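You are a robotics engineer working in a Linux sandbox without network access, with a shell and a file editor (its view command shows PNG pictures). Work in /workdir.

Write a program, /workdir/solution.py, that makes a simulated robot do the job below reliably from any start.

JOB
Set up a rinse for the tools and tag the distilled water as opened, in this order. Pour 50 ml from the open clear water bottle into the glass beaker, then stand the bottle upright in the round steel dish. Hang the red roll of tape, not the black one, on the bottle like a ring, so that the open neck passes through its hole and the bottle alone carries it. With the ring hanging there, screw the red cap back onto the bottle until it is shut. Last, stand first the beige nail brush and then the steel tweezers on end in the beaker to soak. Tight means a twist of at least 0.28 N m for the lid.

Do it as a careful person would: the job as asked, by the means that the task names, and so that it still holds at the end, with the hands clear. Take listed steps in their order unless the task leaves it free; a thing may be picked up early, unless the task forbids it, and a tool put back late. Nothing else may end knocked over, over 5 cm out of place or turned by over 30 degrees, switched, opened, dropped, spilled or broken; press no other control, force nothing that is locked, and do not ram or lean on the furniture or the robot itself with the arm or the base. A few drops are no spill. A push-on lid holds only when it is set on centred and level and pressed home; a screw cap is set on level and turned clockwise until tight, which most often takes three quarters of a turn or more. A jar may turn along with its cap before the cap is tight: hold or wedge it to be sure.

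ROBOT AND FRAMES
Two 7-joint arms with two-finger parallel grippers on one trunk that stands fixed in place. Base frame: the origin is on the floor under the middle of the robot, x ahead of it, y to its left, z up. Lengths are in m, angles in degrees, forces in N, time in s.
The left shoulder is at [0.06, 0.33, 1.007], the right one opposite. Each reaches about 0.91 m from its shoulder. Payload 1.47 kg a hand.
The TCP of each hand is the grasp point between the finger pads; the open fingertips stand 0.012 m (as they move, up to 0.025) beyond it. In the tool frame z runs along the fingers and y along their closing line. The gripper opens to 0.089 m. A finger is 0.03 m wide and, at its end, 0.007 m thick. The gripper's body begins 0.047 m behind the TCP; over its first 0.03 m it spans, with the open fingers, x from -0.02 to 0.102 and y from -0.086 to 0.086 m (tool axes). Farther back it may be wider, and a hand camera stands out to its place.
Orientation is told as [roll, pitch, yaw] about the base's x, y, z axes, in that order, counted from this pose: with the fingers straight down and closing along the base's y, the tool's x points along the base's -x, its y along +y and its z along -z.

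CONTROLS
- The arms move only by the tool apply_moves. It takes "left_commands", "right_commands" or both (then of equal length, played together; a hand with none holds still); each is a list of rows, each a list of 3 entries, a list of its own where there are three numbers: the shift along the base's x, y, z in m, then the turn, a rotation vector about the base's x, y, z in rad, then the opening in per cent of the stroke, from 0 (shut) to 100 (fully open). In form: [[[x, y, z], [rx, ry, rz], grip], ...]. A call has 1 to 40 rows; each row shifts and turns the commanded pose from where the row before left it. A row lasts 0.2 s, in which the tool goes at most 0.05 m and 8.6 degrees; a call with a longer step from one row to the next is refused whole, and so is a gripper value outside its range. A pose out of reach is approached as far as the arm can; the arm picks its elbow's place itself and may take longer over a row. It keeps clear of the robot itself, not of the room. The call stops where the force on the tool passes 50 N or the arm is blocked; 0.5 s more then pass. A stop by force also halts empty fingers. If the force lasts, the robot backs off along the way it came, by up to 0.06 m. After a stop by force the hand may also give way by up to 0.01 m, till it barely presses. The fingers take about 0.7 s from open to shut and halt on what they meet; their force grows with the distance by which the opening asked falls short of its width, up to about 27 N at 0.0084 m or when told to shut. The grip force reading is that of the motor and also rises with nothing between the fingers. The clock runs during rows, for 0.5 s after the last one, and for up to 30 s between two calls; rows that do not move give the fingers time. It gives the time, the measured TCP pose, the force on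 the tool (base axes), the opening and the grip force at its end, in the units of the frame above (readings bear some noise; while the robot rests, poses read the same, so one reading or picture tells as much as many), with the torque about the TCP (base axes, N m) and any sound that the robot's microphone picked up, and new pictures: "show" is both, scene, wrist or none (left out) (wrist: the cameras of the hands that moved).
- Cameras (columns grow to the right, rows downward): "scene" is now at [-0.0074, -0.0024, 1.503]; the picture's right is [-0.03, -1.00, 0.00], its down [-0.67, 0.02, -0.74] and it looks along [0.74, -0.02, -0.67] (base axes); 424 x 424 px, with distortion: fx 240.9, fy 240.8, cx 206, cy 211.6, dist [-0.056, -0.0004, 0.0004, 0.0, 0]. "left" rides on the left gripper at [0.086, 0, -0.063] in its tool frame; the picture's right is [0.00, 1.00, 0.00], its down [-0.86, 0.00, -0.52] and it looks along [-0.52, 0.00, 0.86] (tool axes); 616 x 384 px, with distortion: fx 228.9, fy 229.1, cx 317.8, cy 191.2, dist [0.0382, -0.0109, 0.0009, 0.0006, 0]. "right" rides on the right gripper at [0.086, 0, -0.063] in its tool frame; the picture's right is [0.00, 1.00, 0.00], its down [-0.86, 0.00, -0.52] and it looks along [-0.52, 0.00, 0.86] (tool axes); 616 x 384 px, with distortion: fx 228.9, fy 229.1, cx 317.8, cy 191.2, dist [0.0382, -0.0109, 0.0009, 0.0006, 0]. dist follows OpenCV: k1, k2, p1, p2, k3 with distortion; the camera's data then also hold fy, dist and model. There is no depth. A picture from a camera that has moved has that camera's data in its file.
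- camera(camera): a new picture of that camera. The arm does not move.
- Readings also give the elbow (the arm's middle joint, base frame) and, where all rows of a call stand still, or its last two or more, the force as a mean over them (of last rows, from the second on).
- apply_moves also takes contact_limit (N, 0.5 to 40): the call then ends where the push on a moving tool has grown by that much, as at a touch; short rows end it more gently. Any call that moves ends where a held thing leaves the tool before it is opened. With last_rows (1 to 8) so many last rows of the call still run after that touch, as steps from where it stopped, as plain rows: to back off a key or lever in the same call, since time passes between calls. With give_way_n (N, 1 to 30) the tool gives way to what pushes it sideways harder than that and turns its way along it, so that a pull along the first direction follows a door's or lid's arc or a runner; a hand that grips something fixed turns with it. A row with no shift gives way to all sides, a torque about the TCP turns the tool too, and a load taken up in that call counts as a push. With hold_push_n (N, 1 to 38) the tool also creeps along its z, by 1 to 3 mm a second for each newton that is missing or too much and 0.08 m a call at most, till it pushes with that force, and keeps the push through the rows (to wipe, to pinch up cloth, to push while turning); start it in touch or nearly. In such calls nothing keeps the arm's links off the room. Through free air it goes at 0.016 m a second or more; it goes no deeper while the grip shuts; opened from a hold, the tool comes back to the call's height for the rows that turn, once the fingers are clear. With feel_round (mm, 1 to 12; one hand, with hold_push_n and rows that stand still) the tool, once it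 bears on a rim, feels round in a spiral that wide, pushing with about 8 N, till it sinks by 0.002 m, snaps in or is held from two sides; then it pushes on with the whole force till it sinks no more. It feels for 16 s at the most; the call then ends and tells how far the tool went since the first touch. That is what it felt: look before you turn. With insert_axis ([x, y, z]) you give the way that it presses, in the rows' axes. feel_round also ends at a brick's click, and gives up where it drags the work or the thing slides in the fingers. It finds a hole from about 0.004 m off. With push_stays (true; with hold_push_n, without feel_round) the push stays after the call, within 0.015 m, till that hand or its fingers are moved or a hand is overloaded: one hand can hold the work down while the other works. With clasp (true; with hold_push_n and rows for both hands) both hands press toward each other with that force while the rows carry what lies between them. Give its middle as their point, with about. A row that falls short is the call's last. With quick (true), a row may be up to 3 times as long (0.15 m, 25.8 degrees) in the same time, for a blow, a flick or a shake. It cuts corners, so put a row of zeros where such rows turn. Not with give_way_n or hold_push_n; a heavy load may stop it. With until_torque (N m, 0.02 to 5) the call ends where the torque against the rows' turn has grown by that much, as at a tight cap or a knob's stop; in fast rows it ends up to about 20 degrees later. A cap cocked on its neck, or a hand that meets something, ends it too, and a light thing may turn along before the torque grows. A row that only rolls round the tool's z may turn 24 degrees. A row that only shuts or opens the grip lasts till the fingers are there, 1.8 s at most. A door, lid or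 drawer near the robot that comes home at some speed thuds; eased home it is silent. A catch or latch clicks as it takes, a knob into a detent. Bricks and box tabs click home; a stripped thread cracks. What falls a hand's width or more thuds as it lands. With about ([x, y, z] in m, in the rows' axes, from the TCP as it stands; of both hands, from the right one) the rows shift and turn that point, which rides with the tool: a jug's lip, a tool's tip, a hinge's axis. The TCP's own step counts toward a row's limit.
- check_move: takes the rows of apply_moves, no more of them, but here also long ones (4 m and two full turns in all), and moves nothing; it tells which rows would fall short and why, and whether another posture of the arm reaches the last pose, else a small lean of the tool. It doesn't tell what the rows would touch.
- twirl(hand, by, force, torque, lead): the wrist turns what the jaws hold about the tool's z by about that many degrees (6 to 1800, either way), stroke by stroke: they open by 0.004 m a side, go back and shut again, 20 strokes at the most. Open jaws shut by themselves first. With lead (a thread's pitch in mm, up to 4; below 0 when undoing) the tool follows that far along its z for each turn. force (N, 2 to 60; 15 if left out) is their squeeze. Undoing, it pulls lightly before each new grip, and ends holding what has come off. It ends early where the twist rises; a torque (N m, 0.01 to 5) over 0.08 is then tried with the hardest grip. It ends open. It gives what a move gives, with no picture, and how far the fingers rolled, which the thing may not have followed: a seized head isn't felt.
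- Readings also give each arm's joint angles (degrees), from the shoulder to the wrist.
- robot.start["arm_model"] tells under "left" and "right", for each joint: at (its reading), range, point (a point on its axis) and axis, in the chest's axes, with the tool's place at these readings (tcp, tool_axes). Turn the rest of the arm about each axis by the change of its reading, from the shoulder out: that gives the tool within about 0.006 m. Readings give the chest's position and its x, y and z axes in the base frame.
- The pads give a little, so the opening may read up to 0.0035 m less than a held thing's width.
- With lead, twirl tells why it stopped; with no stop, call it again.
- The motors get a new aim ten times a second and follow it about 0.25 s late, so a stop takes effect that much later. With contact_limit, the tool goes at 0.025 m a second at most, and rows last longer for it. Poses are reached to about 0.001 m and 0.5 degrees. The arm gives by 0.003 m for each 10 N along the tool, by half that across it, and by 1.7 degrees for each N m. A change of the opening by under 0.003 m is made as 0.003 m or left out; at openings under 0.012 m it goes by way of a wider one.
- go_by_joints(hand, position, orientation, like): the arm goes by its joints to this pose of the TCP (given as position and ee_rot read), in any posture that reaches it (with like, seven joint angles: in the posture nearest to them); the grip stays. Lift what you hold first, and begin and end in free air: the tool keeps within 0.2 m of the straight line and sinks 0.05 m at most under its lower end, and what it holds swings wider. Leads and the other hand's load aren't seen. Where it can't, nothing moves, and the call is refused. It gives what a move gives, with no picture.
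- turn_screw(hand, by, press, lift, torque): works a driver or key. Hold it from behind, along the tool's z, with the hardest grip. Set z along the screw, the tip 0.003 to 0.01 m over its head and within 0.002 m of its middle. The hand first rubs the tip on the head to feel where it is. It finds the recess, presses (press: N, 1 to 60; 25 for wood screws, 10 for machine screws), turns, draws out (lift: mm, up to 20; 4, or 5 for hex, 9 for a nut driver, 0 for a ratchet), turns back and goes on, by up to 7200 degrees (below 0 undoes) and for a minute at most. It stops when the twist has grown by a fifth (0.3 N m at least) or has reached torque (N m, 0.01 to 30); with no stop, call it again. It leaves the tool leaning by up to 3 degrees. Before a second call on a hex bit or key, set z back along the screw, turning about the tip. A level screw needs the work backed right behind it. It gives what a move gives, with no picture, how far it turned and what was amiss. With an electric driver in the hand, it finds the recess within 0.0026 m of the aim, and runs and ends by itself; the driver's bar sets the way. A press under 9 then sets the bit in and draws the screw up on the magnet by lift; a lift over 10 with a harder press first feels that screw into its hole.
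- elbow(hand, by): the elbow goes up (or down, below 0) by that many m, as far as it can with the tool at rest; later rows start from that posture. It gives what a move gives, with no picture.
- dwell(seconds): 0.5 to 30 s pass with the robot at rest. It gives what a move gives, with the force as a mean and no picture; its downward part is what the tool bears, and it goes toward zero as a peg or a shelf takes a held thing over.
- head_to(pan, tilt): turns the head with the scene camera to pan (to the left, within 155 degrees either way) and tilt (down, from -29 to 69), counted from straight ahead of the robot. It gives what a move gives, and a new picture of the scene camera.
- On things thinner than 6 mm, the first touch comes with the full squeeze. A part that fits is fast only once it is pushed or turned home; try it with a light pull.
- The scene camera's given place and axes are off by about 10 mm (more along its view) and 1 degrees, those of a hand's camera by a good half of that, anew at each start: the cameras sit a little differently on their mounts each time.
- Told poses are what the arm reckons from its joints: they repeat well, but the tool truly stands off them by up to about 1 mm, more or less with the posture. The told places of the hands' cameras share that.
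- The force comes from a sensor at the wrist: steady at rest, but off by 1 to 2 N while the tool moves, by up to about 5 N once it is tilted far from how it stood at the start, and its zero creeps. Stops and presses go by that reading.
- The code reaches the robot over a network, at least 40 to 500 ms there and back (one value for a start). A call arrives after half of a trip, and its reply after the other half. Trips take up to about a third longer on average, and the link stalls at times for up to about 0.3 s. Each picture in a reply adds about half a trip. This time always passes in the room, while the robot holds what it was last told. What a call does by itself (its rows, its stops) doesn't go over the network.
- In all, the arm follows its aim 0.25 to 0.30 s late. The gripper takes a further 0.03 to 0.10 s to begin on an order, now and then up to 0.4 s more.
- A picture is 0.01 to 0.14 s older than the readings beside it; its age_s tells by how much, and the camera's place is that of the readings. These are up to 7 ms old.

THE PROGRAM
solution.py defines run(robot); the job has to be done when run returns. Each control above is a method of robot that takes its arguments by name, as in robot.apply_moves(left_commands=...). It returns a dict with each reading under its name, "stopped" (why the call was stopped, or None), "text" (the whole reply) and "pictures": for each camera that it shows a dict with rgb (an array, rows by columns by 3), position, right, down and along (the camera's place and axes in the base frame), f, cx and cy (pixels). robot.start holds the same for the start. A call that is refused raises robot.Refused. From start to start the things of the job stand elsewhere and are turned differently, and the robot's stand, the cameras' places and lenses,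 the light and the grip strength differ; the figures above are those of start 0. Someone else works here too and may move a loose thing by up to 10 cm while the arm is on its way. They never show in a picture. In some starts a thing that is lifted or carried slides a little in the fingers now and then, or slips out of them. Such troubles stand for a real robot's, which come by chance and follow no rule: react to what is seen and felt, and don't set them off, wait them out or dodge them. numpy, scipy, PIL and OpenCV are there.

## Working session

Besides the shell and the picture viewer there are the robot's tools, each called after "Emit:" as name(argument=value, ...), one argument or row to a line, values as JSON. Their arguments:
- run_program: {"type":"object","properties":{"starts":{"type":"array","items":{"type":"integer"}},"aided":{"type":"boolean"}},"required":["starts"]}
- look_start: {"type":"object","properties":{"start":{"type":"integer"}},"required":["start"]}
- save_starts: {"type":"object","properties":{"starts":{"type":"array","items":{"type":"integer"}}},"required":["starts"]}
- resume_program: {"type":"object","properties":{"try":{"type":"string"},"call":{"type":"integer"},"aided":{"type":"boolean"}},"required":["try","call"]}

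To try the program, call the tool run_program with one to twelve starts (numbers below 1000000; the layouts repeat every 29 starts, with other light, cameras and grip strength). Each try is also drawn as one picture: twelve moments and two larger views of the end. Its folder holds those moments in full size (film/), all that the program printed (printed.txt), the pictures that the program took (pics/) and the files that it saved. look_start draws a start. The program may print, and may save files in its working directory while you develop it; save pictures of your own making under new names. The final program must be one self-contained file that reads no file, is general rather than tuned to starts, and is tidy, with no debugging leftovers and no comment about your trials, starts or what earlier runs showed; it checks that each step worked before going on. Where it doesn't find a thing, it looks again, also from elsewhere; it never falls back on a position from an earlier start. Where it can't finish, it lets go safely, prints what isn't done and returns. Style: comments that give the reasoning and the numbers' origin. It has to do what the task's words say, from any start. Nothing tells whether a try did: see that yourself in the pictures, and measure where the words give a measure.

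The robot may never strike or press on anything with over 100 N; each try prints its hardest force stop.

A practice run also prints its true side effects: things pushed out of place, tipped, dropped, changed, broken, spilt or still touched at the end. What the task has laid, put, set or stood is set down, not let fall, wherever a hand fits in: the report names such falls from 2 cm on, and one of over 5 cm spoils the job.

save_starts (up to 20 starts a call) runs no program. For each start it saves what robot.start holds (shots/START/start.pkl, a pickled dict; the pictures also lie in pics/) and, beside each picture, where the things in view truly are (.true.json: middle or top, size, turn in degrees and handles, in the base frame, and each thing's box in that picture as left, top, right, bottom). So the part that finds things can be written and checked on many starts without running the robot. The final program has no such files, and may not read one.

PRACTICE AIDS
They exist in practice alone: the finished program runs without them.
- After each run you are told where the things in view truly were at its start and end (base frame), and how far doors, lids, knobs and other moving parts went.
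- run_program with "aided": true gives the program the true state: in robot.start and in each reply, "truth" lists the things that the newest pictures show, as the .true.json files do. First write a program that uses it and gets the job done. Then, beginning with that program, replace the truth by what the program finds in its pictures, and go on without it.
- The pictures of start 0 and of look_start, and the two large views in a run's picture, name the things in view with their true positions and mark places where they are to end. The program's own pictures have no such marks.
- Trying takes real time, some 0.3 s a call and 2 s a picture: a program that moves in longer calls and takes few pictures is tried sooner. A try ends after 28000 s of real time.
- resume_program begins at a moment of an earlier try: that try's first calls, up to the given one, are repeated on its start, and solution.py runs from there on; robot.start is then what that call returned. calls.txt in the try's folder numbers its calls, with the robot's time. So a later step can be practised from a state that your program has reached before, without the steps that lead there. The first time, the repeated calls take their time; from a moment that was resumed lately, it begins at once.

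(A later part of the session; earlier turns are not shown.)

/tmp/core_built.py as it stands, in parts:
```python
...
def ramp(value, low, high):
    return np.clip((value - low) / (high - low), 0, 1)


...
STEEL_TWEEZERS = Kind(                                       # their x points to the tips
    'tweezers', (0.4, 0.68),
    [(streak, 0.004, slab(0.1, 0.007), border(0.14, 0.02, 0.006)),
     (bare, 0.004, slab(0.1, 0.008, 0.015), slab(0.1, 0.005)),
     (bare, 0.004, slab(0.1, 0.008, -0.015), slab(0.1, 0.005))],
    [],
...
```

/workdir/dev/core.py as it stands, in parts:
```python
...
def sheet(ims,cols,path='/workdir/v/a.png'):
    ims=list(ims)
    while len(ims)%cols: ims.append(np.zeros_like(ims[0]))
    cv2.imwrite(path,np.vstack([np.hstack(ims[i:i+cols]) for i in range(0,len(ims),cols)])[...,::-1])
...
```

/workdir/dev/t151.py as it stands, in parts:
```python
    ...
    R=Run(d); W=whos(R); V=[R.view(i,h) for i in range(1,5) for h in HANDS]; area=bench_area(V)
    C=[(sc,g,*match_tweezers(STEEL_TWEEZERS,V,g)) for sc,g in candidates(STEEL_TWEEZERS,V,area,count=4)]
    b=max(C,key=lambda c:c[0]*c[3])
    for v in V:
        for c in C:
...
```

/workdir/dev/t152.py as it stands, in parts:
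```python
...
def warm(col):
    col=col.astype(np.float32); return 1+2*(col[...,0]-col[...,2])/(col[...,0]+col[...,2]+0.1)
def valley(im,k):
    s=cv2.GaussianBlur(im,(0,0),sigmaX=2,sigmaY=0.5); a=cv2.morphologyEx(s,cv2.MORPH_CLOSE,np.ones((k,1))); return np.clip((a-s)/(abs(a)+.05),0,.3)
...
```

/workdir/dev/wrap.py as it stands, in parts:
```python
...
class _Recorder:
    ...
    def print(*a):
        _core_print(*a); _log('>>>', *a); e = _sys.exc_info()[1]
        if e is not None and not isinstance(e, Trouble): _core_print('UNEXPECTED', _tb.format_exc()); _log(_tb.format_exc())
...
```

View /workdir/v/a.png

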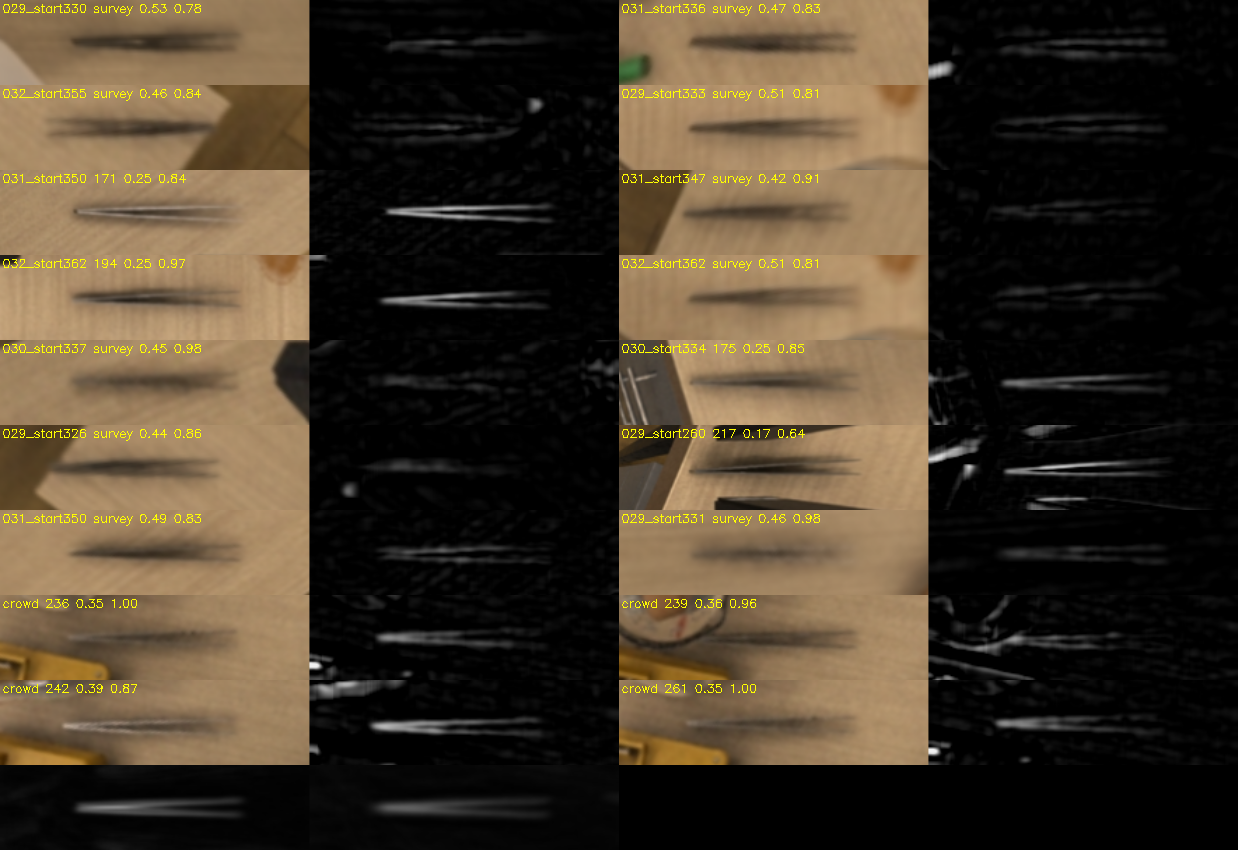

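```bash
cd /workdir/dev; export OMP_NUM_THREADS=1 OPENBLAS_NUM_THREADS=1; cat > t153.py <<'E'
from t152 import *
st=[-56,-28,0,28,56]
def corr(m,L,Wd,dark,spread,sig):
    along,across=np.meshgrid(np.arange(-L,L+1),np.arange(-Wd,Wd+1))
    arms=sum(np.exp(-0.5*((across-s*np.interp(along,st,spread))/sig)**2) for s in (1,-1))
    sp=(np.interp(along,[-63,*st,63],[0,*dark,0])*arms).astype(np.float32)
    best=[]
    for a in [*range(-6,7),*range(174,187)]:
        t=cv2.warpAffine(m,cv2.getRotationMatrix2D((110,50),a,1),m.shape[::-1])[50-Wd-15:50+Wd+16,110-L-25:110+L+26]
        _,b,_,(c,r)=cv2.minMaxLoc(cv2.matchTemplate(t,sp,cv2.TM_CCOEFF_NORMED)); best.append((b,a,c-25,r-15))
    return max(best),max(best[:13])[0]-max(best[13:])[0]
for k,L,Wd,sig in ((13,75,20,1.6),(13,70,12,1.6),(25,70,12,1.8),(17,68,10,1.8)):
    R=[(corr(valley(warm(m[3]),k)*cv2.erode(m[4].astype(np.uint8),np.ones((5,5))),L,Wd,[.09,.1,.1,.07,.05],[.3,1.7,3,3.9,4.7],sig),m) for m in M]
    def show(n,sel,rev):
        x=sorted((r for r in R if sel(r[1])),key=lambda r:r[0][0][0],reverse=rev); v=[r[0][0][0] for r in x]; print('  ',n,len(x),'median %.3f'%np.median(v),' '.join(f'{r[0][0][0]:.3f}({r[1][0][-3:]})' for r in x[:9]))
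    print(k,L,Wd,sig)
    show('survey true',lambda m:m[1]=='survey' and m[2],False); show('close true',lambda m:m[1]!='survey' and m[2] and m[0]!='crowd',False); show('false',lambda m:not m[2],True)
    print('   crowd',[(r[1][1],round(r[0][0][0],2),*r[0][0][1:],round(r[0][1],2)) for r in R if r[1][0]=='crowd'])
    print('   flip margin',np.sort([r[0][1] for r in R if r[1][2] and r[1][1]!='survey'])[:8].round(3).tolist())
E
python3 t153.py
```

```text
13 75 20 1.6
   survey true 328 median 0.766 0.270(353) 0.274(341) 0.284(324) 0.337(341) 0.350(351) 0.360(351) 0.361(351) 0.394(357) 0.396(357)
   close true 84 median 0.927 0.802(332) 0.814(361) 0.830(359) 0.838(332) 0.856(337) 0.857(260) 0.859(329) 0.861(358) 0.862(341)
   false 287 median 0.668 0.940(340) 0.935(334) 0.932(363) 0.930(340) 0.929(339) 0.927(331) 0.917(335) 0.915(351) 0.914(333)
   crowd [(236, 0.91, 0, -4, 0, 0.28), (239, 0.62, 1, 3, 3, 0.22), (242, 0.94, 0, -7, 3, 0.35), (261, 0.9, 1, -5, 1, 0.35), (264, 0.57, 1, -4, 3, 0.1), (267, 0.92, 0, -7, 2, 0.36), (270, 0.22, -6, 18, 15, 0.03), (286, 0.87, 1, -5, 1, 0.33), (289, 0.57, 1, -5, 2, 0.12), (386, 0.86, 1, -6, 5, 0.31), (411, 0.9, 1, -5, 1, 0.34)]
   flip margin [0.031, 0.103, 0.122, 0.197, 0.221, 0.225, 0.23, 0.236]
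13 70 12 1.6
   survey true 328 median 0.761 0.248(341) 0.323(351) 0.333(351) 0.333(351) 0.340(341) 0.432(353) 0.434(357) 0.434(357) 0.446(324)
   close true 84 median 0.922 0.831(332) 0.843(260) 0.843(337) 0.852(358) 0.853(341) 0.854(362) 0.854(332) 0.855(329) 0.859(349)
   false 287 median 0.662 0.941(334) 0.933(351) 0.932(340) 0.932(363) 0.926(331) 0.925(340) 0.925(339) 0.913(333) 0.907(351)
   crowd [(236, 0.91, 0, -4, 0, 0.31), (239, 0.67, 1, 3, 3, 0.32), (242, 0.93, 0, -7, 3, 0.4), (261, 0.91, 1, -5, 1, 0.4), (264, 0.56, -5, -13, 3, 0.07), (267, 0.92, 0, -7, 2, 0.4), (270, 0.26, 178, 25, -6, -0.03), (286, 0.87, 1, -5, 1, 0.38), (289, 0.54, 0, -6, 2, 0.1), (386, 0.91, 1, -7, 5, 0.38), (411, 0.89, 1, -4, 1, 0.39)]
   flip margin [-0.028, 0.068, 0.1, 0.221, 0.251, 0.265, 0.269, 0.27]
25 70 12 1.8
   survey true 328 median 0.762 0.333(351) 0.335(351) 0.352(341) 0.353(341) 0.363(351) 0.388(353) 0.408(357) 0.413(324) 0.413(357)
   close true 84 median 0.916 0.775(341) 0.777(349) 0.778(332) 0.801(337) 0.813(260) 0.825(329) 0.834(362) 0.837(333) 0.845(358)
   false 287 median 0.617 0.932(351) 0.932(340) 0.918(334) 0.917(340) 0.915(333) 0.914(340) 0.914(363) 0.914(329) 0.912(340)
   crowd [(236, 0.92, 0, -5, 0, 0.28), (239, 0.63, 1, 7, 3, 0.37), (242, 0.95, 0, -6, 3, 0.33), (261, 0.9, 1, -5, 1, 0.32), (264, 0.49, 1, 17, 2, 0.22), (267, 0.95, 0, -6, 2, 0.34), (270, 0.32, 177, 25, -6, -0.04), (286, 0.91, 1, -5, 1, 0.33), (289, 0.53, 2, 18, 1, 0.24), (386, 0.91, 1, -6, 5, 0.36), (411, 0.91, 1, -4, 1, 0.32)]
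   flip margin [-0.041, 0.2, 0.215, 0.234, 0.238, 0.239, 0.249, 0.252]
17 68 10 1.8
   survey true 328 median 0.751 0.281(341) 0.295(351) 0.372(341) 0.374(351) 0.395(351) 0.411(353) 0.414(357) 0.416(357) 0.437(324)
   close true 84 median 0.915 0.807(332) 0.807(337) 0.807(341) 0.816(260) 0.823(349) 0.824(329) 0.827(362) 0.834(333) 0.834(358)
   false 287 median 0.650 0.940(363) 0.936(334) 0.930(351) 0.927(340) 0.923(339) 0.917(334) 0.913(340) 0.912(340) 0.911(340)
   crowd [(236, 0.92, 0, -5, 0, 0.31), (239, 0.67, 1, 3, 3, 0.35), (242, 0.95, 0, -7, 3, 0.38), (261, 0.92, 1, -5, 1, 0.38), (264, 0.52, 1, -13, 3, 0.09), (267, 0.94, 0, -6, 2, 0.38), (270, 0.41, 178, 25, -6, -0.06), (286, 0.91, 1, -6, 1, 0.37), (289, 0.54, 3, -25, 3, 0.12), (386, 0.91, 1, -7, 5, 0.38), (411, 0.92, 1, -4, 1, 0.37)]
   flip margin [-0.06, 0.092, 0.116, 0.218, 0.263, 0.266, 0.267, 0.273]
```

```bash
cd /workdir/dev; export OMP_NUM_THREADS=1 OPENBLAS_NUM_THREADS=1; cat > t154.py <<'E'
from t152 import *
st=[-56,-28,0,28,56]
def shade(m):
    col=m[3].astype(np.float32); s=cv2.GaussianBlur(2*col[...,0]-col[...,2],(0,0),1); a=cv2.morphologyEx(s,cv2.MORPH_CLOSE,np.ones((25,1)))
    return ramp(a/max(np.median(a[40:-40]),.05),.6,.8)*np.clip((a-s)/(abs(a)+.05),0,.7)
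L,Wd=75,20
along,across=np.meshgrid(np.arange(-L,L+1),np.arange(-Wd,Wd+1))
_,darkness,width=STEEL_TWEEZERS.shading
T1=(np.interp(along,[-65,*st,64],[0,*darkness,0])*np.exp(-0.5*(across/np.interp(along,st,width))**2)).astype(np.float32)
T2=(np.interp(along,[-63,*st,63],[0,.09,.1,.1,.07,.05,0])*sum(np.exp(-0.5*((across-s*np.interp(along,st,[.3,1.7,3,3.9,4.7]))/1.6)**2) for s in (1,-1))).astype(np.float32)
def corr(m):
    w=cv2.erode(m[4].astype(np.uint8),np.ones((5,5))); A=(shade(m)*w).astype(np.float32); B=valley(warm(m[3]),13)*w; best=[]
    for a in [*range(-6,7),*range(174,187)]:
        c=[cv2.matchTemplate(cv2.warpAffine(x,cv2.getRotationMatrix2D((110,50),a,1),x.shape[::-1])[50-Wd-15:50+Wd+16,110-L-25:110+L+26],T,cv2.TM_CCOEFF_NORMED) for x,T in ((A,T1),(B,T2))]
        _,b,_,(x,y)=cv2.minMaxLoc((c[0]+c[1])/2); best.append((round(b,3),a,x-25,y-15,round(float(c[0][y,x]),2),round(float(c[1][y,x]),2)))
    return max(best),B
R=[(*corr(m),m) for m in M]
def show(n,sel,rev):
    x=sorted((r for r in R if sel(r[2])),key=lambda r:r[0][0],reverse=rev); print('  ',n,len(x),'median',np.median([r[0][0] for r in x]),' '.join(f'{r[0][0]:.3f}[{r[0][4]},{r[0][5]}]({r[2][0][-3:]})' for r in x[:9])); return x
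show('survey true',lambda m:m[1]=='survey' and m[2],False); show('close true',lambda m:m[1]!='survey' and m[2] and m[0]!='crowd',False); F=show('false',lambda m:not m[2],True)
print([(r[2][1],r[0]) for r in R if r[2][0]=='crowd'])
out=[]
for c,v,m in F[:8]+sorted(F,key=lambda r:-r[0][5])[:8]:
    rgb=(m[3].astype(np.float32)*[170,140,105]).clip(0,255).astype(np.uint8)
    im=np.hstack([rgb[20:-20],np.dstack([(v[20:-20]*800).clip(0,255).astype(np.uint8)]*3)]); im=cv2.resize(im,None,fx=1.4,fy=1.4); cv2.putText(im,f'{m[0]} {m[1]} {m[5]:.2f} {c}',(2,12),0,.4,(255,255,0)); out.append(im)
sheet(out,2)
E
python3 t154.py
```

```text
   survey true 328 median 0.8334999999999999 0.271[0.27,0.27](341) 0.295[0.28,0.31](341) 0.468[0.73,0.21](353) 0.475[0.74,0.2](351) 0.479[0.74,0.22](324) 0.494[0.79,0.2](351) 0.510[0.79,0.23](351) 0.552[0.72,0.39](336) 0.553[0.7,0.41](336)
   close true 84 median 0.933 0.884[0.9,0.87](338) 0.885[0.97,0.8](332) 0.889[0.92,0.86](260) 0.889[0.9,0.88](327) 0.890[0.98,0.8](359) 0.891[0.94,0.85](347) 0.891[0.93,0.85](329) 0.892[0.88,0.91](336) 0.896[0.95,0.84](332)
   false 287 median 0.708 0.953[0.98,0.92](331) 0.947[0.97,0.92](340) 0.947[0.96,0.94](340) 0.943[0.98,0.91](335) 0.943[0.95,0.93](363) 0.940[0.98,0.9](340) 0.937[0.96,0.91](335) 0.937[0.94,0.93](334) 0.934[0.98,0.89](331)
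[(236, (0.878, 1, -2, 1, 0.87, 0.89)), (239, (0.659, -1, 22, 2, 0.9, 0.42)), (242, (0.851, 0, -3, 3, 0.79, 0.91)), (261, (0.881, 0, -3, 1, 0.86, 0.9)), (264, (0.62, -1, 10, 2, 0.72, 0.52)), (267, (0.86, 0, -3, 2, 0.82, 0.9)), (270, (0.31, -6, 14, 15, 0.41, 0.21)), (286, (0.86, 0, -3, 1, 0.85, 0.87)), (289, (0.619, -1, -2, 2, 0.69, 0.55)), (386, (0.828, 1, -3, 5, 0.81, 0.85)), (411, (0.87, 0, -2, 1, 0.86, 0.88))]
```

View /workdir/v/a.png

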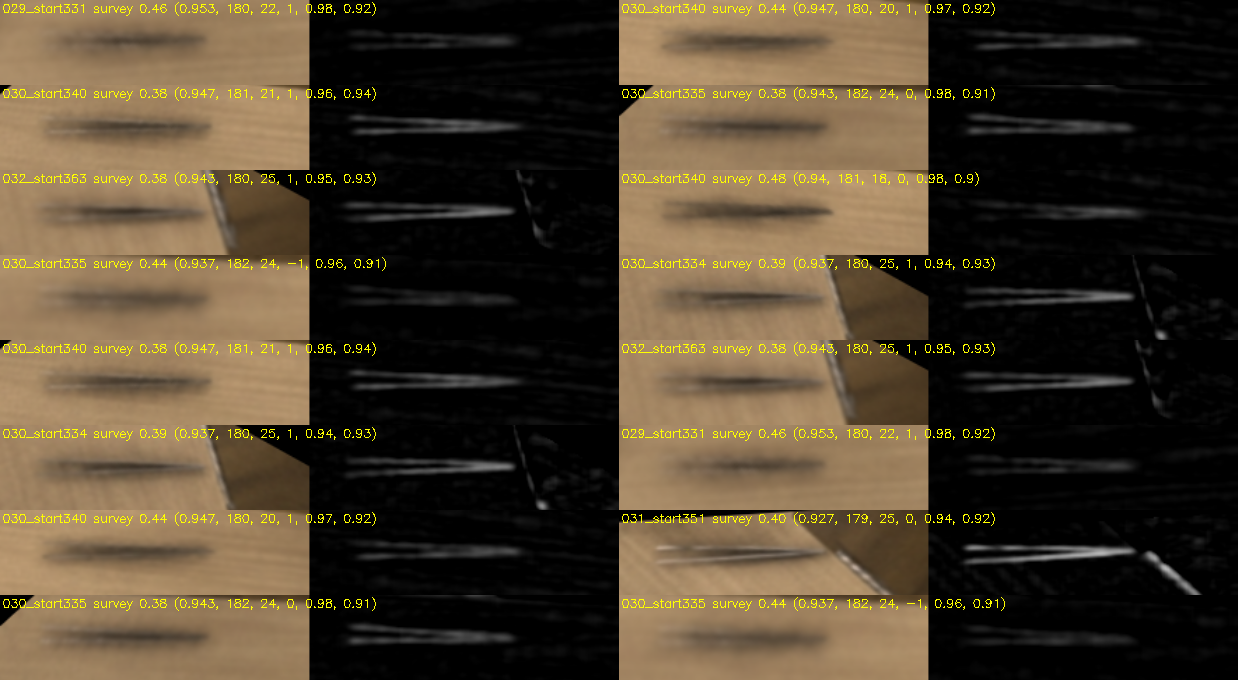

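```bash
cd /workdir/dev; export OMP_NUM_THREADS=1 OPENBLAS_NUM_THREADS=1; sed -i 's/area,count=4)/area,count=7)/; s/^    for v in V:/    C=[c for c in C if c is b or apart(c[2],b[2])>0.08]\n    for v in V:/' t151.py; (python3 t151.py 0 & python3 t151.py 1; wait); python3 t154.py
```

```text
292
341
   survey true 172 median 0.8394999999999999 0.295[0.28,0.31](341) 0.468[0.73,0.21](353) 0.479[0.74,0.22](324) 0.494[0.79,0.2](351) 0.510[0.79,0.23](351) 0.553[0.7,0.41](336) 0.556[0.94,0.17](336) 0.608[0.69,0.53](348) 0.628[0.67,0.58](347)
   close true 84 median 0.933 0.884[0.9,0.87](338) 0.885[0.97,0.8](332) 0.889[0.92,0.86](260) 0.889[0.9,0.88](327) 0.890[0.98,0.8](359) 0.891[0.94,0.85](347) 0.891[0.93,0.85](329) 0.892[0.88,0.91](336) 0.896[0.95,0.84](332)
   false 366 median 0.652 0.732[0.77,0.69](334) 0.730[0.77,0.69](360) 0.730[0.77,0.69](334) 0.728[0.77,0.69](327) 0.728[0.76,0.69](363) 0.727[0.76,0.69](326) 0.727[0.77,0.68](334) 0.727[0.77,0.68](348) 0.727[0.76,0.69](361)
[(236, (0.878, 1, -2, 1, 0.87, 0.89)), (239, (0.659, -1, 22, 2, 0.9, 0.42)), (242, (0.851, 0, -3, 3, 0.79, 0.91)), (261, (0.881, 0, -3, 1, 0.86, 0.9)), (264, (0.62, -1, 10, 2, 0.72, 0.52)), (267, (0.86, 0, -3, 2, 0.82, 0.9)), (270, (0.31, -6, 14, 15, 0.41, 0.21)), (286, (0.86, 0, -3, 1, 0.85, 0.87)), (289, (0.619, -1, -2, 2, 0.69, 0.55)), (386, (0.828, 1, -3, 5, 0.81, 0.85)), (411, (0.87, 0, -2, 1, 0.86, 0.88))]
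```

View /workdir/v/a.png

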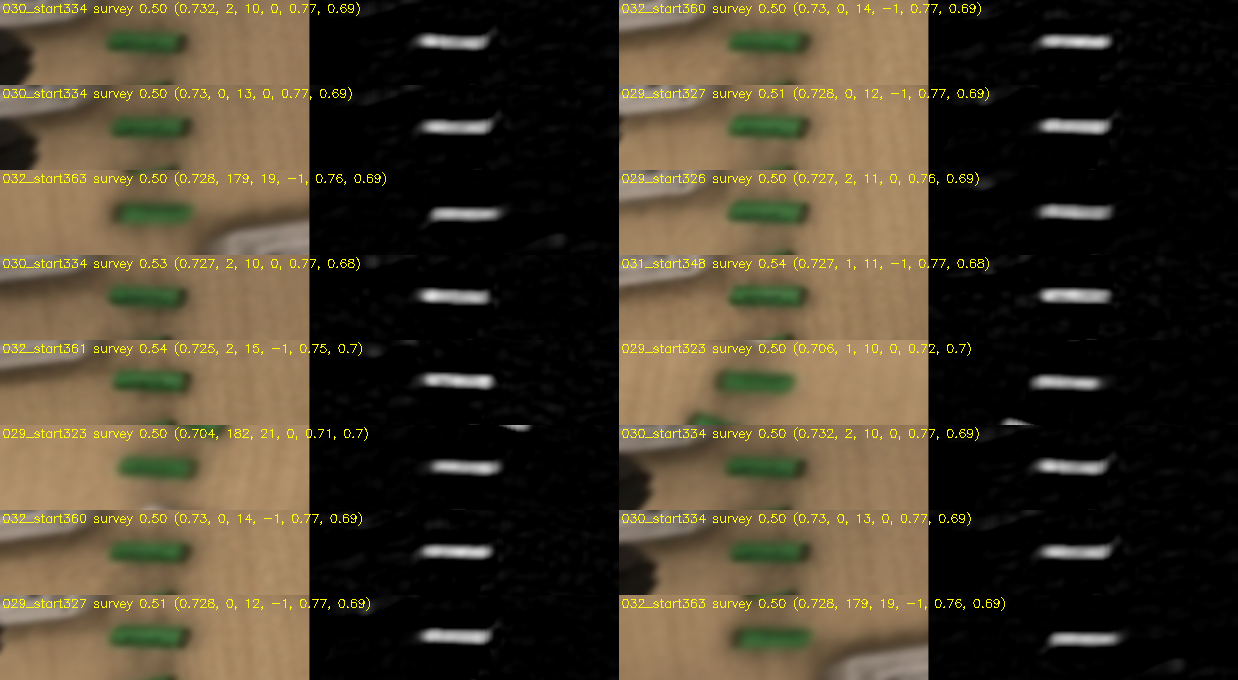

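```bash
cd /workdir; sed -n '/    def soak(/,$p' src/f_job.py; sed -n '/^GRIPS/,/^class Cell/p' src/e_hand.py; grep -ln "FLAT\|flat" dev/t1*.py | tail
```

```text
    def soak(self, kind, size, grasps, offset, play):
        """Stand a tool in the beaker, `offset(azimuth)` from its axis, and open by `play`."""
        hand, over = self.right, BEAKER_H + 0.015
        self.take(hand, kind, grasps)
        self.where(BEAKER)
        self.park(self.left)
        options = []
        for azimuth in range(0, 360, 20):
            above, inside = (self.on_end(size, azimuth, offset(azimuth), h) for h in (over, 0.01))
            # A camera below the fingers sees all of the rim from a little way back and up; one
            # above them has to look past them.
            shifts = ([0.06 * heading(azimuth) + 0.05 * UP] if above[2, 0] < 0 else
                      [0.09 * heading(azimuth) + side * 0.12 * above[:3, 1] for side in (1, -1)])
            legs = [hand.leg(above), hand.leg(inside, (BEAKER,)),
                    Leg(backed(inside, 0.06, 0.06), hand.width + play, near=(BEAKER,))]
            options += [Option([hand.leg(shifted(above, shift)), *legs], 0, azimuth) for shift in shifts]
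        azimuth = self.go(hand, options, 'to the beaker').note
        self.confirm(BEAKER, hand.look(), trust=0.5)
        hand.move(self.on_end(size, azimuth, offset(azimuth), over), step=0.025)
        hand.way_out, opening = [hand.tool], hand.width + play
        with suppress(Slipped):                   # it may well drop into the beaker; a look will tell
            hand.look()
            # The brush is hardly longer than the beaker is deep, so a finger meets the rim while its
            # end is still 1 to 2 cm over the floor. The tweezers reach the floor.
            height = hand.touch(self.on_end(size, azimuth, offset(azimuth), -0.008), step=0.004) - 0.008
            if not -0.007 < height < 0.024:
                raise Loose(f'the {kind.name} did not come down to the floor of the beaker')
            self.open_in_beaker(opening)
        self.standing = (inverse(self.places[BEAKER]) @ self.on_end(size, azimuth, offset(azimuth), 0)
                         @ hand.grasp)
        self.deliver(hand, kind, opening, backed(hand.tool, 0.04, 0.01), backed(hand.tool, 0.06, 0.06))

    def open_in_beaker(self, opening):
        """Where the fingers reach into the beaker, they first rise to have room to open."""
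        hand = self.right
        fingers = placed(hand.tool, finger_spheres(hand.width))
        inside = BENCH + BEAKER_H - (fingers[:, 2] - fingers[:, 3]).min()
        for rise in (0.001 + 0.3 * max(inside, 0), 0.008, 0.008):
            hand.move(shifted(hand.tool, rise * UP))
            hand.move(opening=opening)
            if hand.width > opening - 0.0015:
                break
            hand.move(opening=0)                  # wedged in the rim, they would lift the beaker

    def soak_brush(self):
        if NAIL_BRUSH not in self.delivered:
            if not self.right.holds:
                self.where(NAIL_BRUSH)
            ways = [(0.7, 72, -1, 0.024), (0.9, 82, -1, 0.022), (1.1, 92, -1, 0.021)]
            if self.guise(NAIL_BRUSH) is not BRUSH_ON_BACK:    # there, only steep fingers reach its wood
                ways += [(0, 50, 1, 0.027), (0.2, 42, 1, 0.027), (0.2, 60, 1, 0.026)]
            grasps = [(cost, end_grasp(NAIL_BRUSH, BRUSH[0], end, tilt, camera, depth, 0.003))
                      for end in (1, -1) for cost, tilt, camera, depth in ways]
            # Its bristles go near the wall, which leaves room behind its flat back.
            self.soak(NAIL_BRUSH, BRUSH, grasps, lambda azimuth: -0.004 * heading(azimuth), play=0.0055)
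        self.verify(NAIL_BRUSH, self.right, shifted(self.where(BEAKER), BEAKER_H * UP), self.see_brush,
                    'the nail brush is not standing in the beaker', from_here=False)

    def see_brush(self, view):
        """Whether the brush stands in the beaker. Also finds the widest room beside it."""
        beaker = self.confirm(BEAKER, view)
        place, support = fit(self.guise(NAIL_BRUSH), [view], beaker @ self.standing,
                             np.array([0.001, 0.006, 0.006, 0.2, 0.08, 0.08]), slack=0.012)
        if support > 0.4:
            spots = circle(0.022)
            lines = apply(inverse(place) @ beaker, spots[:, None] + np.outer([0.005, BEAKER_H], UP))
            outside = np.maximum(abs(lines - BRUSH[2] / 2 * UP) - BRUSH / 2, 0)
            self.gap = spots[np.argmax(np.linalg.norm(outside, axis=2).min(1))]
        return support > 0.4

    def soak_tweezers(self):
        if STEEL_TWEEZERS not in self.delivered:
            # They lie only 9 mm high, so the fingertips go right down to the bench.
            grasps = [(cost, end_grasp(STEEL_TWEEZERS, TWEEZERS[0], -1, tilt, camera, 0.021, 0.0005))
                      for cost, tilt, camera in ((0, 90, -1), (0.4, 80, -1), (0.6, 100, -1), (1, 70, -1),
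                                                 (1.5, 60, 1))]
            self.soak(STEEL_TWEEZERS, TWEEZERS, grasps, lambda azimuth: self.gap, play=0.018)
        # They were felt on the beaker's floor, but hardly show there; on the bench they would.
        view = self.watch(self.right, self.where(BEAKER)[:3, 3] + BEAKER_H * UP, (0.2, 0.26), 10)
        beaker = self.confirm(BEAKER, view)
        for guise in GUISES[STEEL_TWEEZERS]:
            fallen = find(guise, [view], beaker[:2, 3] + [[-0.16], [0.16]])
            if fallen is not None and apart(fallen, beaker) > 0.06:
                self.delivered.discard(STEEL_TWEEZERS)
                self.lose(STEEL_TWEEZERS, fallen)
                raise Trouble('the tweezers have fallen beside the beaker')

    def clear_hands(self):
        for hand in self.hands:
            self.park(hand)

    def recover(self, regrasp):
        """Bring both hands back into free air. The left goes first, as it works above the right."""
        for hand in self.hands:
            if not hand.holds and hand.opening == 0:
                hand.release(min(hand.width + 0.02, STROKE))
            hand.back_out()
        for hand in self.hands:
            if hand.holds and regrasp:
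                self.put_down(hand)


def persist(job, name, step):
    """Try a step up to nine times. A load is taken anew if it is loose, and at every third failure."""
    loose = False
    for failures in range(9):
        try:
            job.whim, regrasp, loose = 0.25 * max(failures - 1, 0), loose or failures % 3 == 0, False
            if failures:
                job.recover(regrasp)
            step()
            return True
        except Exception as trouble:              # whatever it is, the hands have to be cleared
            loose = isinstance(trouble, Loose)
            print(f'{name}: {trouble}')
    return False


def run(robot):
    job = Job(robot)
    steps = [('look the bench over', job.survey),
             ('pour 50 ml into the beaker', job.pour),
             ('stand the bottle in the dish', job.stand_bottle),
             ('hang the red tape on the bottle', job.hang_tape),
             ('screw the cap on', job.screw_cap),
             ('stand the nail brush in the beaker', job.soak_brush),
             ('stand the tweezers in the beaker', job.soak_tweezers)]
    while steps and persist(job, *steps[0]):
        steps.pop(0)
    persist(job, 'let go', lambda: job.recover(regrasp=True))
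    persist(job, 'take the hands away', job.clear_hands)
    print('not done: ' + '; '.join(name for name, _ in steps) if steps else 'done')
GRIPS = {BOTTLE: Grip(STROKE, 0.0704, 0.005, ((0.11, 0.13), (0.09, 0.04), (0.06, 0)), 0.12),
         TAPE: Grip(STROKE, 0.061, 0.004, ((0.13, 0), (0.035, 0))),
         CAP: Grip(0.06, 0.0346, 0.003, ((0.13, 0), (0.035, 0))),
         NAIL_BRUSH: Grip(0.06, 0.036, 0.003, ((0.09, 0.06), (0.04, 0.01))),
         STEEL_TWEEZERS: Grip(0.03, 0.006, 0.0045, ((0.07, 0.05), (0.02, 0.01)))}   # on edge or flat
GRASP_H = 0.14               # on the bottle, high enough for the camera to see its collar


def side_grasps(height, best):
    return [(abs(azimuth - best) / 100, pose(height * UP, axes_from(heading(azimuth), UP)))
            for azimuth in range(-30, 91, 10)]


def top_grasps(kind, clearance):
    height = tip_reach(GRIPS[kind].width) + clearance
    return [(0, pose(height * UP, from_angles([0, 0, yaw]))) for yaw in range(0, 360, 15)]


def end_grasp(kind, length, end, tilt, camera, depth, clearance):
    """A grasp on one end of a lying tool, tilted so that the hand stays out of the beaker.

    The fingertips reach `depth` along the tool. With camera = 1 the camera faces its free end.
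    """
    inward, (cos, sin, _) = -end * X, heading(tilt)
    axes = axes_from(cos * inward - sin * UP, camera * (sin * inward + cos * UP))
    corners = np.array([[x, 0, tip_reach(GRIPS[kind].width)] for x in (-0.015, 0.015)]) @ axes.T
    return pose((depth - length / 2 - (corners @ inward).max()) * inward
                + (clearance - corners[:, 2].min()) * UP, axes)


def tipping_grasps(kind, guise):
    """Grasps from which the hand can swing 85 degrees over a round thing, and tip it away from itself.

    Over the bench it can lean by 57 degrees with its camera above it, and by 28 with the camera below.
    The fingertips end 3 mm short of the side that is going to be down.
    """
    reach, _, top = guise.body.max(0)
    return [(0, pose(axes=turn(UP, yaw))
             @ end_grasp(kind, 0, -1, tilt, camera, reach - 0.003, max(top / 2 - 0.02, 0.003)))
            for yaw in range(0, 360, 180 if guise.long else 30) for tilt, camera in ((33, 1), (62, -1))]


def rough_grasps(kind, guise):
    """Grasps from all sides, good enough to carry a thing a short way."""
    if kind is BOTTLE:
        return side_grasps(GRASP_H, 30)
    if kind.long:
        frames = [pose(x * X, turn(X, roll)) for x in (-0.03, 0, 0.025) for roll in (0, -20, 20)]
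    else:
        frames = [pose(axes=turn(UP, yaw)) for yaw in range(0, 180, 180 if guise.long else 20)]
    clearances, grasps = (0.001,) if kind is STEEL_TWEEZERS else (0.002, TWEEZERS[2] + 0.004), []
    for frame, tilt, camera, clearance in product(frames, range(50, 131, 20), (1, -1), clearances):
        tool = frame @ end_grasp(kind, 0, 1, tilt, camera, 0.012, 0)
        tips = placed(tool, finger_spheres(GRIPS[kind].opening))
        rise = max(clearance - 0.002 - (tips[:, 2] - tips[:, 3]).min(), clearance)
        grasps.append((lean(frame) / 20 + abs(tilt - 90) / 100 + 30 * clearance, shifted(tool, rise * UP)))
    return grasps


# ------------------------------------------------------------------- the robot at its workbench

# Four views for each hand (TCP; roll, pitch, yaw). They overlap, and they differ in all three
# angles, which the calibration needs; the fingertips stay 6 cm over the bottle.
SURVEY = {'left': [([0.54, 0.42, 1.07], [0, 0, 50]), ([0.56, 0.34, 1.10], [-18, 25, 30]),
                   ([0.58, 0.20, 1.08], [22, 0, 15]), ([0.52, 0.14, 1.10], [0, 0, 0])],
          'right': [([0.52, -0.08, 1.10], [0, 0, 5]), ([0.58, -0.16, 1.08], [-22, 0, -10]),
                    ([0.55, -0.34, 1.07], [0, 0, -45]), ([0.56, -0.30, 1.10], [18, 25, -25])]}


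class Cell:
dev/t112.py
dev/t113.py
dev/t115.py
dev/t120.py
dev/t121.py
dev/t122.py
```

```bash
cd /workdir/dev; head -12 t120.py; head -12 t121.py; head -12 t122.py; cat ed.py; ls ../runs | cut -c1-3 | uniq -c | tr '\n' ' '
```

```text
from rp import *
S=[]
for d in ['026_start304','026_start305','026_start306','026_start307']:
    R=Run(d)
    for i in R.looks():
        t=R.truth(i,STEEL_TWEEZERS)
        if t and t['centre'][2]<.76 and i>14: S.append((R,i,pose([*t['centre'][:2],BENCH],turn(UP,t['yaw'])),t['tilt']))
R=Run('027_start309'); S+=[(R,i,pose([.574,-.346,BENCH],turn(UP,83)),90) for i in (250,253,257,260)]
for d,ii,p in (('027_start308',(230,233,235),(.578,-.188,63)),('027_start310',(270,276,278),(.596,-.454,-70)),('027_start311',(240,243,245),(.497,-.475,-79))):
    R=Run(d); S+=[(R,i,pose([p[0],p[1],BENCH],turn(UP,p[2])),-1) for i in ii]
u,w=np.meshgrid(np.arange(-80,81),np.arange(-14,15)); out=[]; keep=[]
for R,i,p,tilt in S:
from rp import *
from scipy.optimize import least_squares
K=pickle.load(open('flat.pkl','rb')); RR={}; M=[]
u,w=np.meshgrid(np.arange(-80,81),np.arange(-20,21))
for d,i,p,tilt in K:
    R=RR.setdefault(d,Run(d)); v=R.view(i); o=[]
    for g in GUISES[STEEL_TWEEZERS]:
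        sc,gu=candidates(g,[v],p[:2,3]+[[-.1],[.1]],count=1)[0]; q,s=refine(g,[v],gu); e=apply(inverse(p),q[:3,3])*1000
        o.append(f'c{sc:.2f} s{s:.2f} e({e[0]:.0f},{e[1]:.0f}) h{(bearing(q[:3,0])-bearing(p[:3,0])+180)%360-180:.0f}')
    print(d[-3:],i,tilt,o)
    if tilt==90: M.append(1-cv2.GaussianBlur(sample(v.warmth,v.project(apply(q,np.stack([u,w,np.full(u.shape,4)],-1)/1000))),(0,0),1))
m=np.mean(M,0); st=[-56,-28,0,28,56]
from rp import *
# the black tape in the survey and in close views; false flat tweezers anywhere
for d in sorted(glob.glob('/workdir/runs/02[0157]_start*'))[int(sys.argv[1])::2]:
    R=Run(d); W=whos(R); V=[R.view(i,h) for i in range(1,5) for h in HANDS]; area=bench_area(V)
    C_=[(s,)+refine(BLACK_TAPE,V,g) for s,g in candidates(BLACK_TAPE,V,area)]
    p=C_[0][1]; o=[]; ff=[]
    for i in R.looks():
        v=R.view(i)
        if 'close_in' in W[i] and apart(v.tool,p)<.35:
            q=track(BLACK_TAPE,[v],p,2); o.append('-' if q is None else f'{1000*apart(p,q):.0f}')
        if 'soak_' in W[i] and 'watch' in W[i]: ff.append(max(refine(FLAT_TWEEZERS,[v],g)[1] for s,g in candidates(FLAT_TWEEZERS,[v],area)))
    print(d[-12:],[f'c{s:.2f} s{su:.2f} {q[0,3]-area[0,0]:.3f},{q[1,3]:.3f}' for s,q,su in C_[:2]],' '.join(o),'flat',np.round(ff,2),round(max(refine(FLAT_TWEEZERS,V,g)[1] for s,g in candidates(FLAT_TWEEZERS,V,area)),2),flush=True)
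def sub(f,a,b):
    f='/workdir/src/'+f+'.py'*(not f.endswith('.py')); s=open(f).read(); assert s.count(a)==1,(f,a,s.count(a)); open(f,'w').write(s.replace(a,b))
def cut(f,a,b,new):
    f='/workdir/src/'+f+'.py'*(not f.endswith('.py')); s=open(f).read(); assert s.count(a)==1,(f,a,s.count(a)); i=s.index(a); j=s.index(b,i+1) if b else len(s); open(f,'w').write(s[:i]+new+s[j:])
      1 003       1 004       3 005      12 006       4 007       4 008       1 009       4 010       4 011       4 012       8 013       1 014       1 015       1 016       4 017       8 018       8 019       8 020       4 021       4 022       8 023       4 024       4 025       4 026       4 027      12 028      12 029      12 030      12 031      12 032 
```

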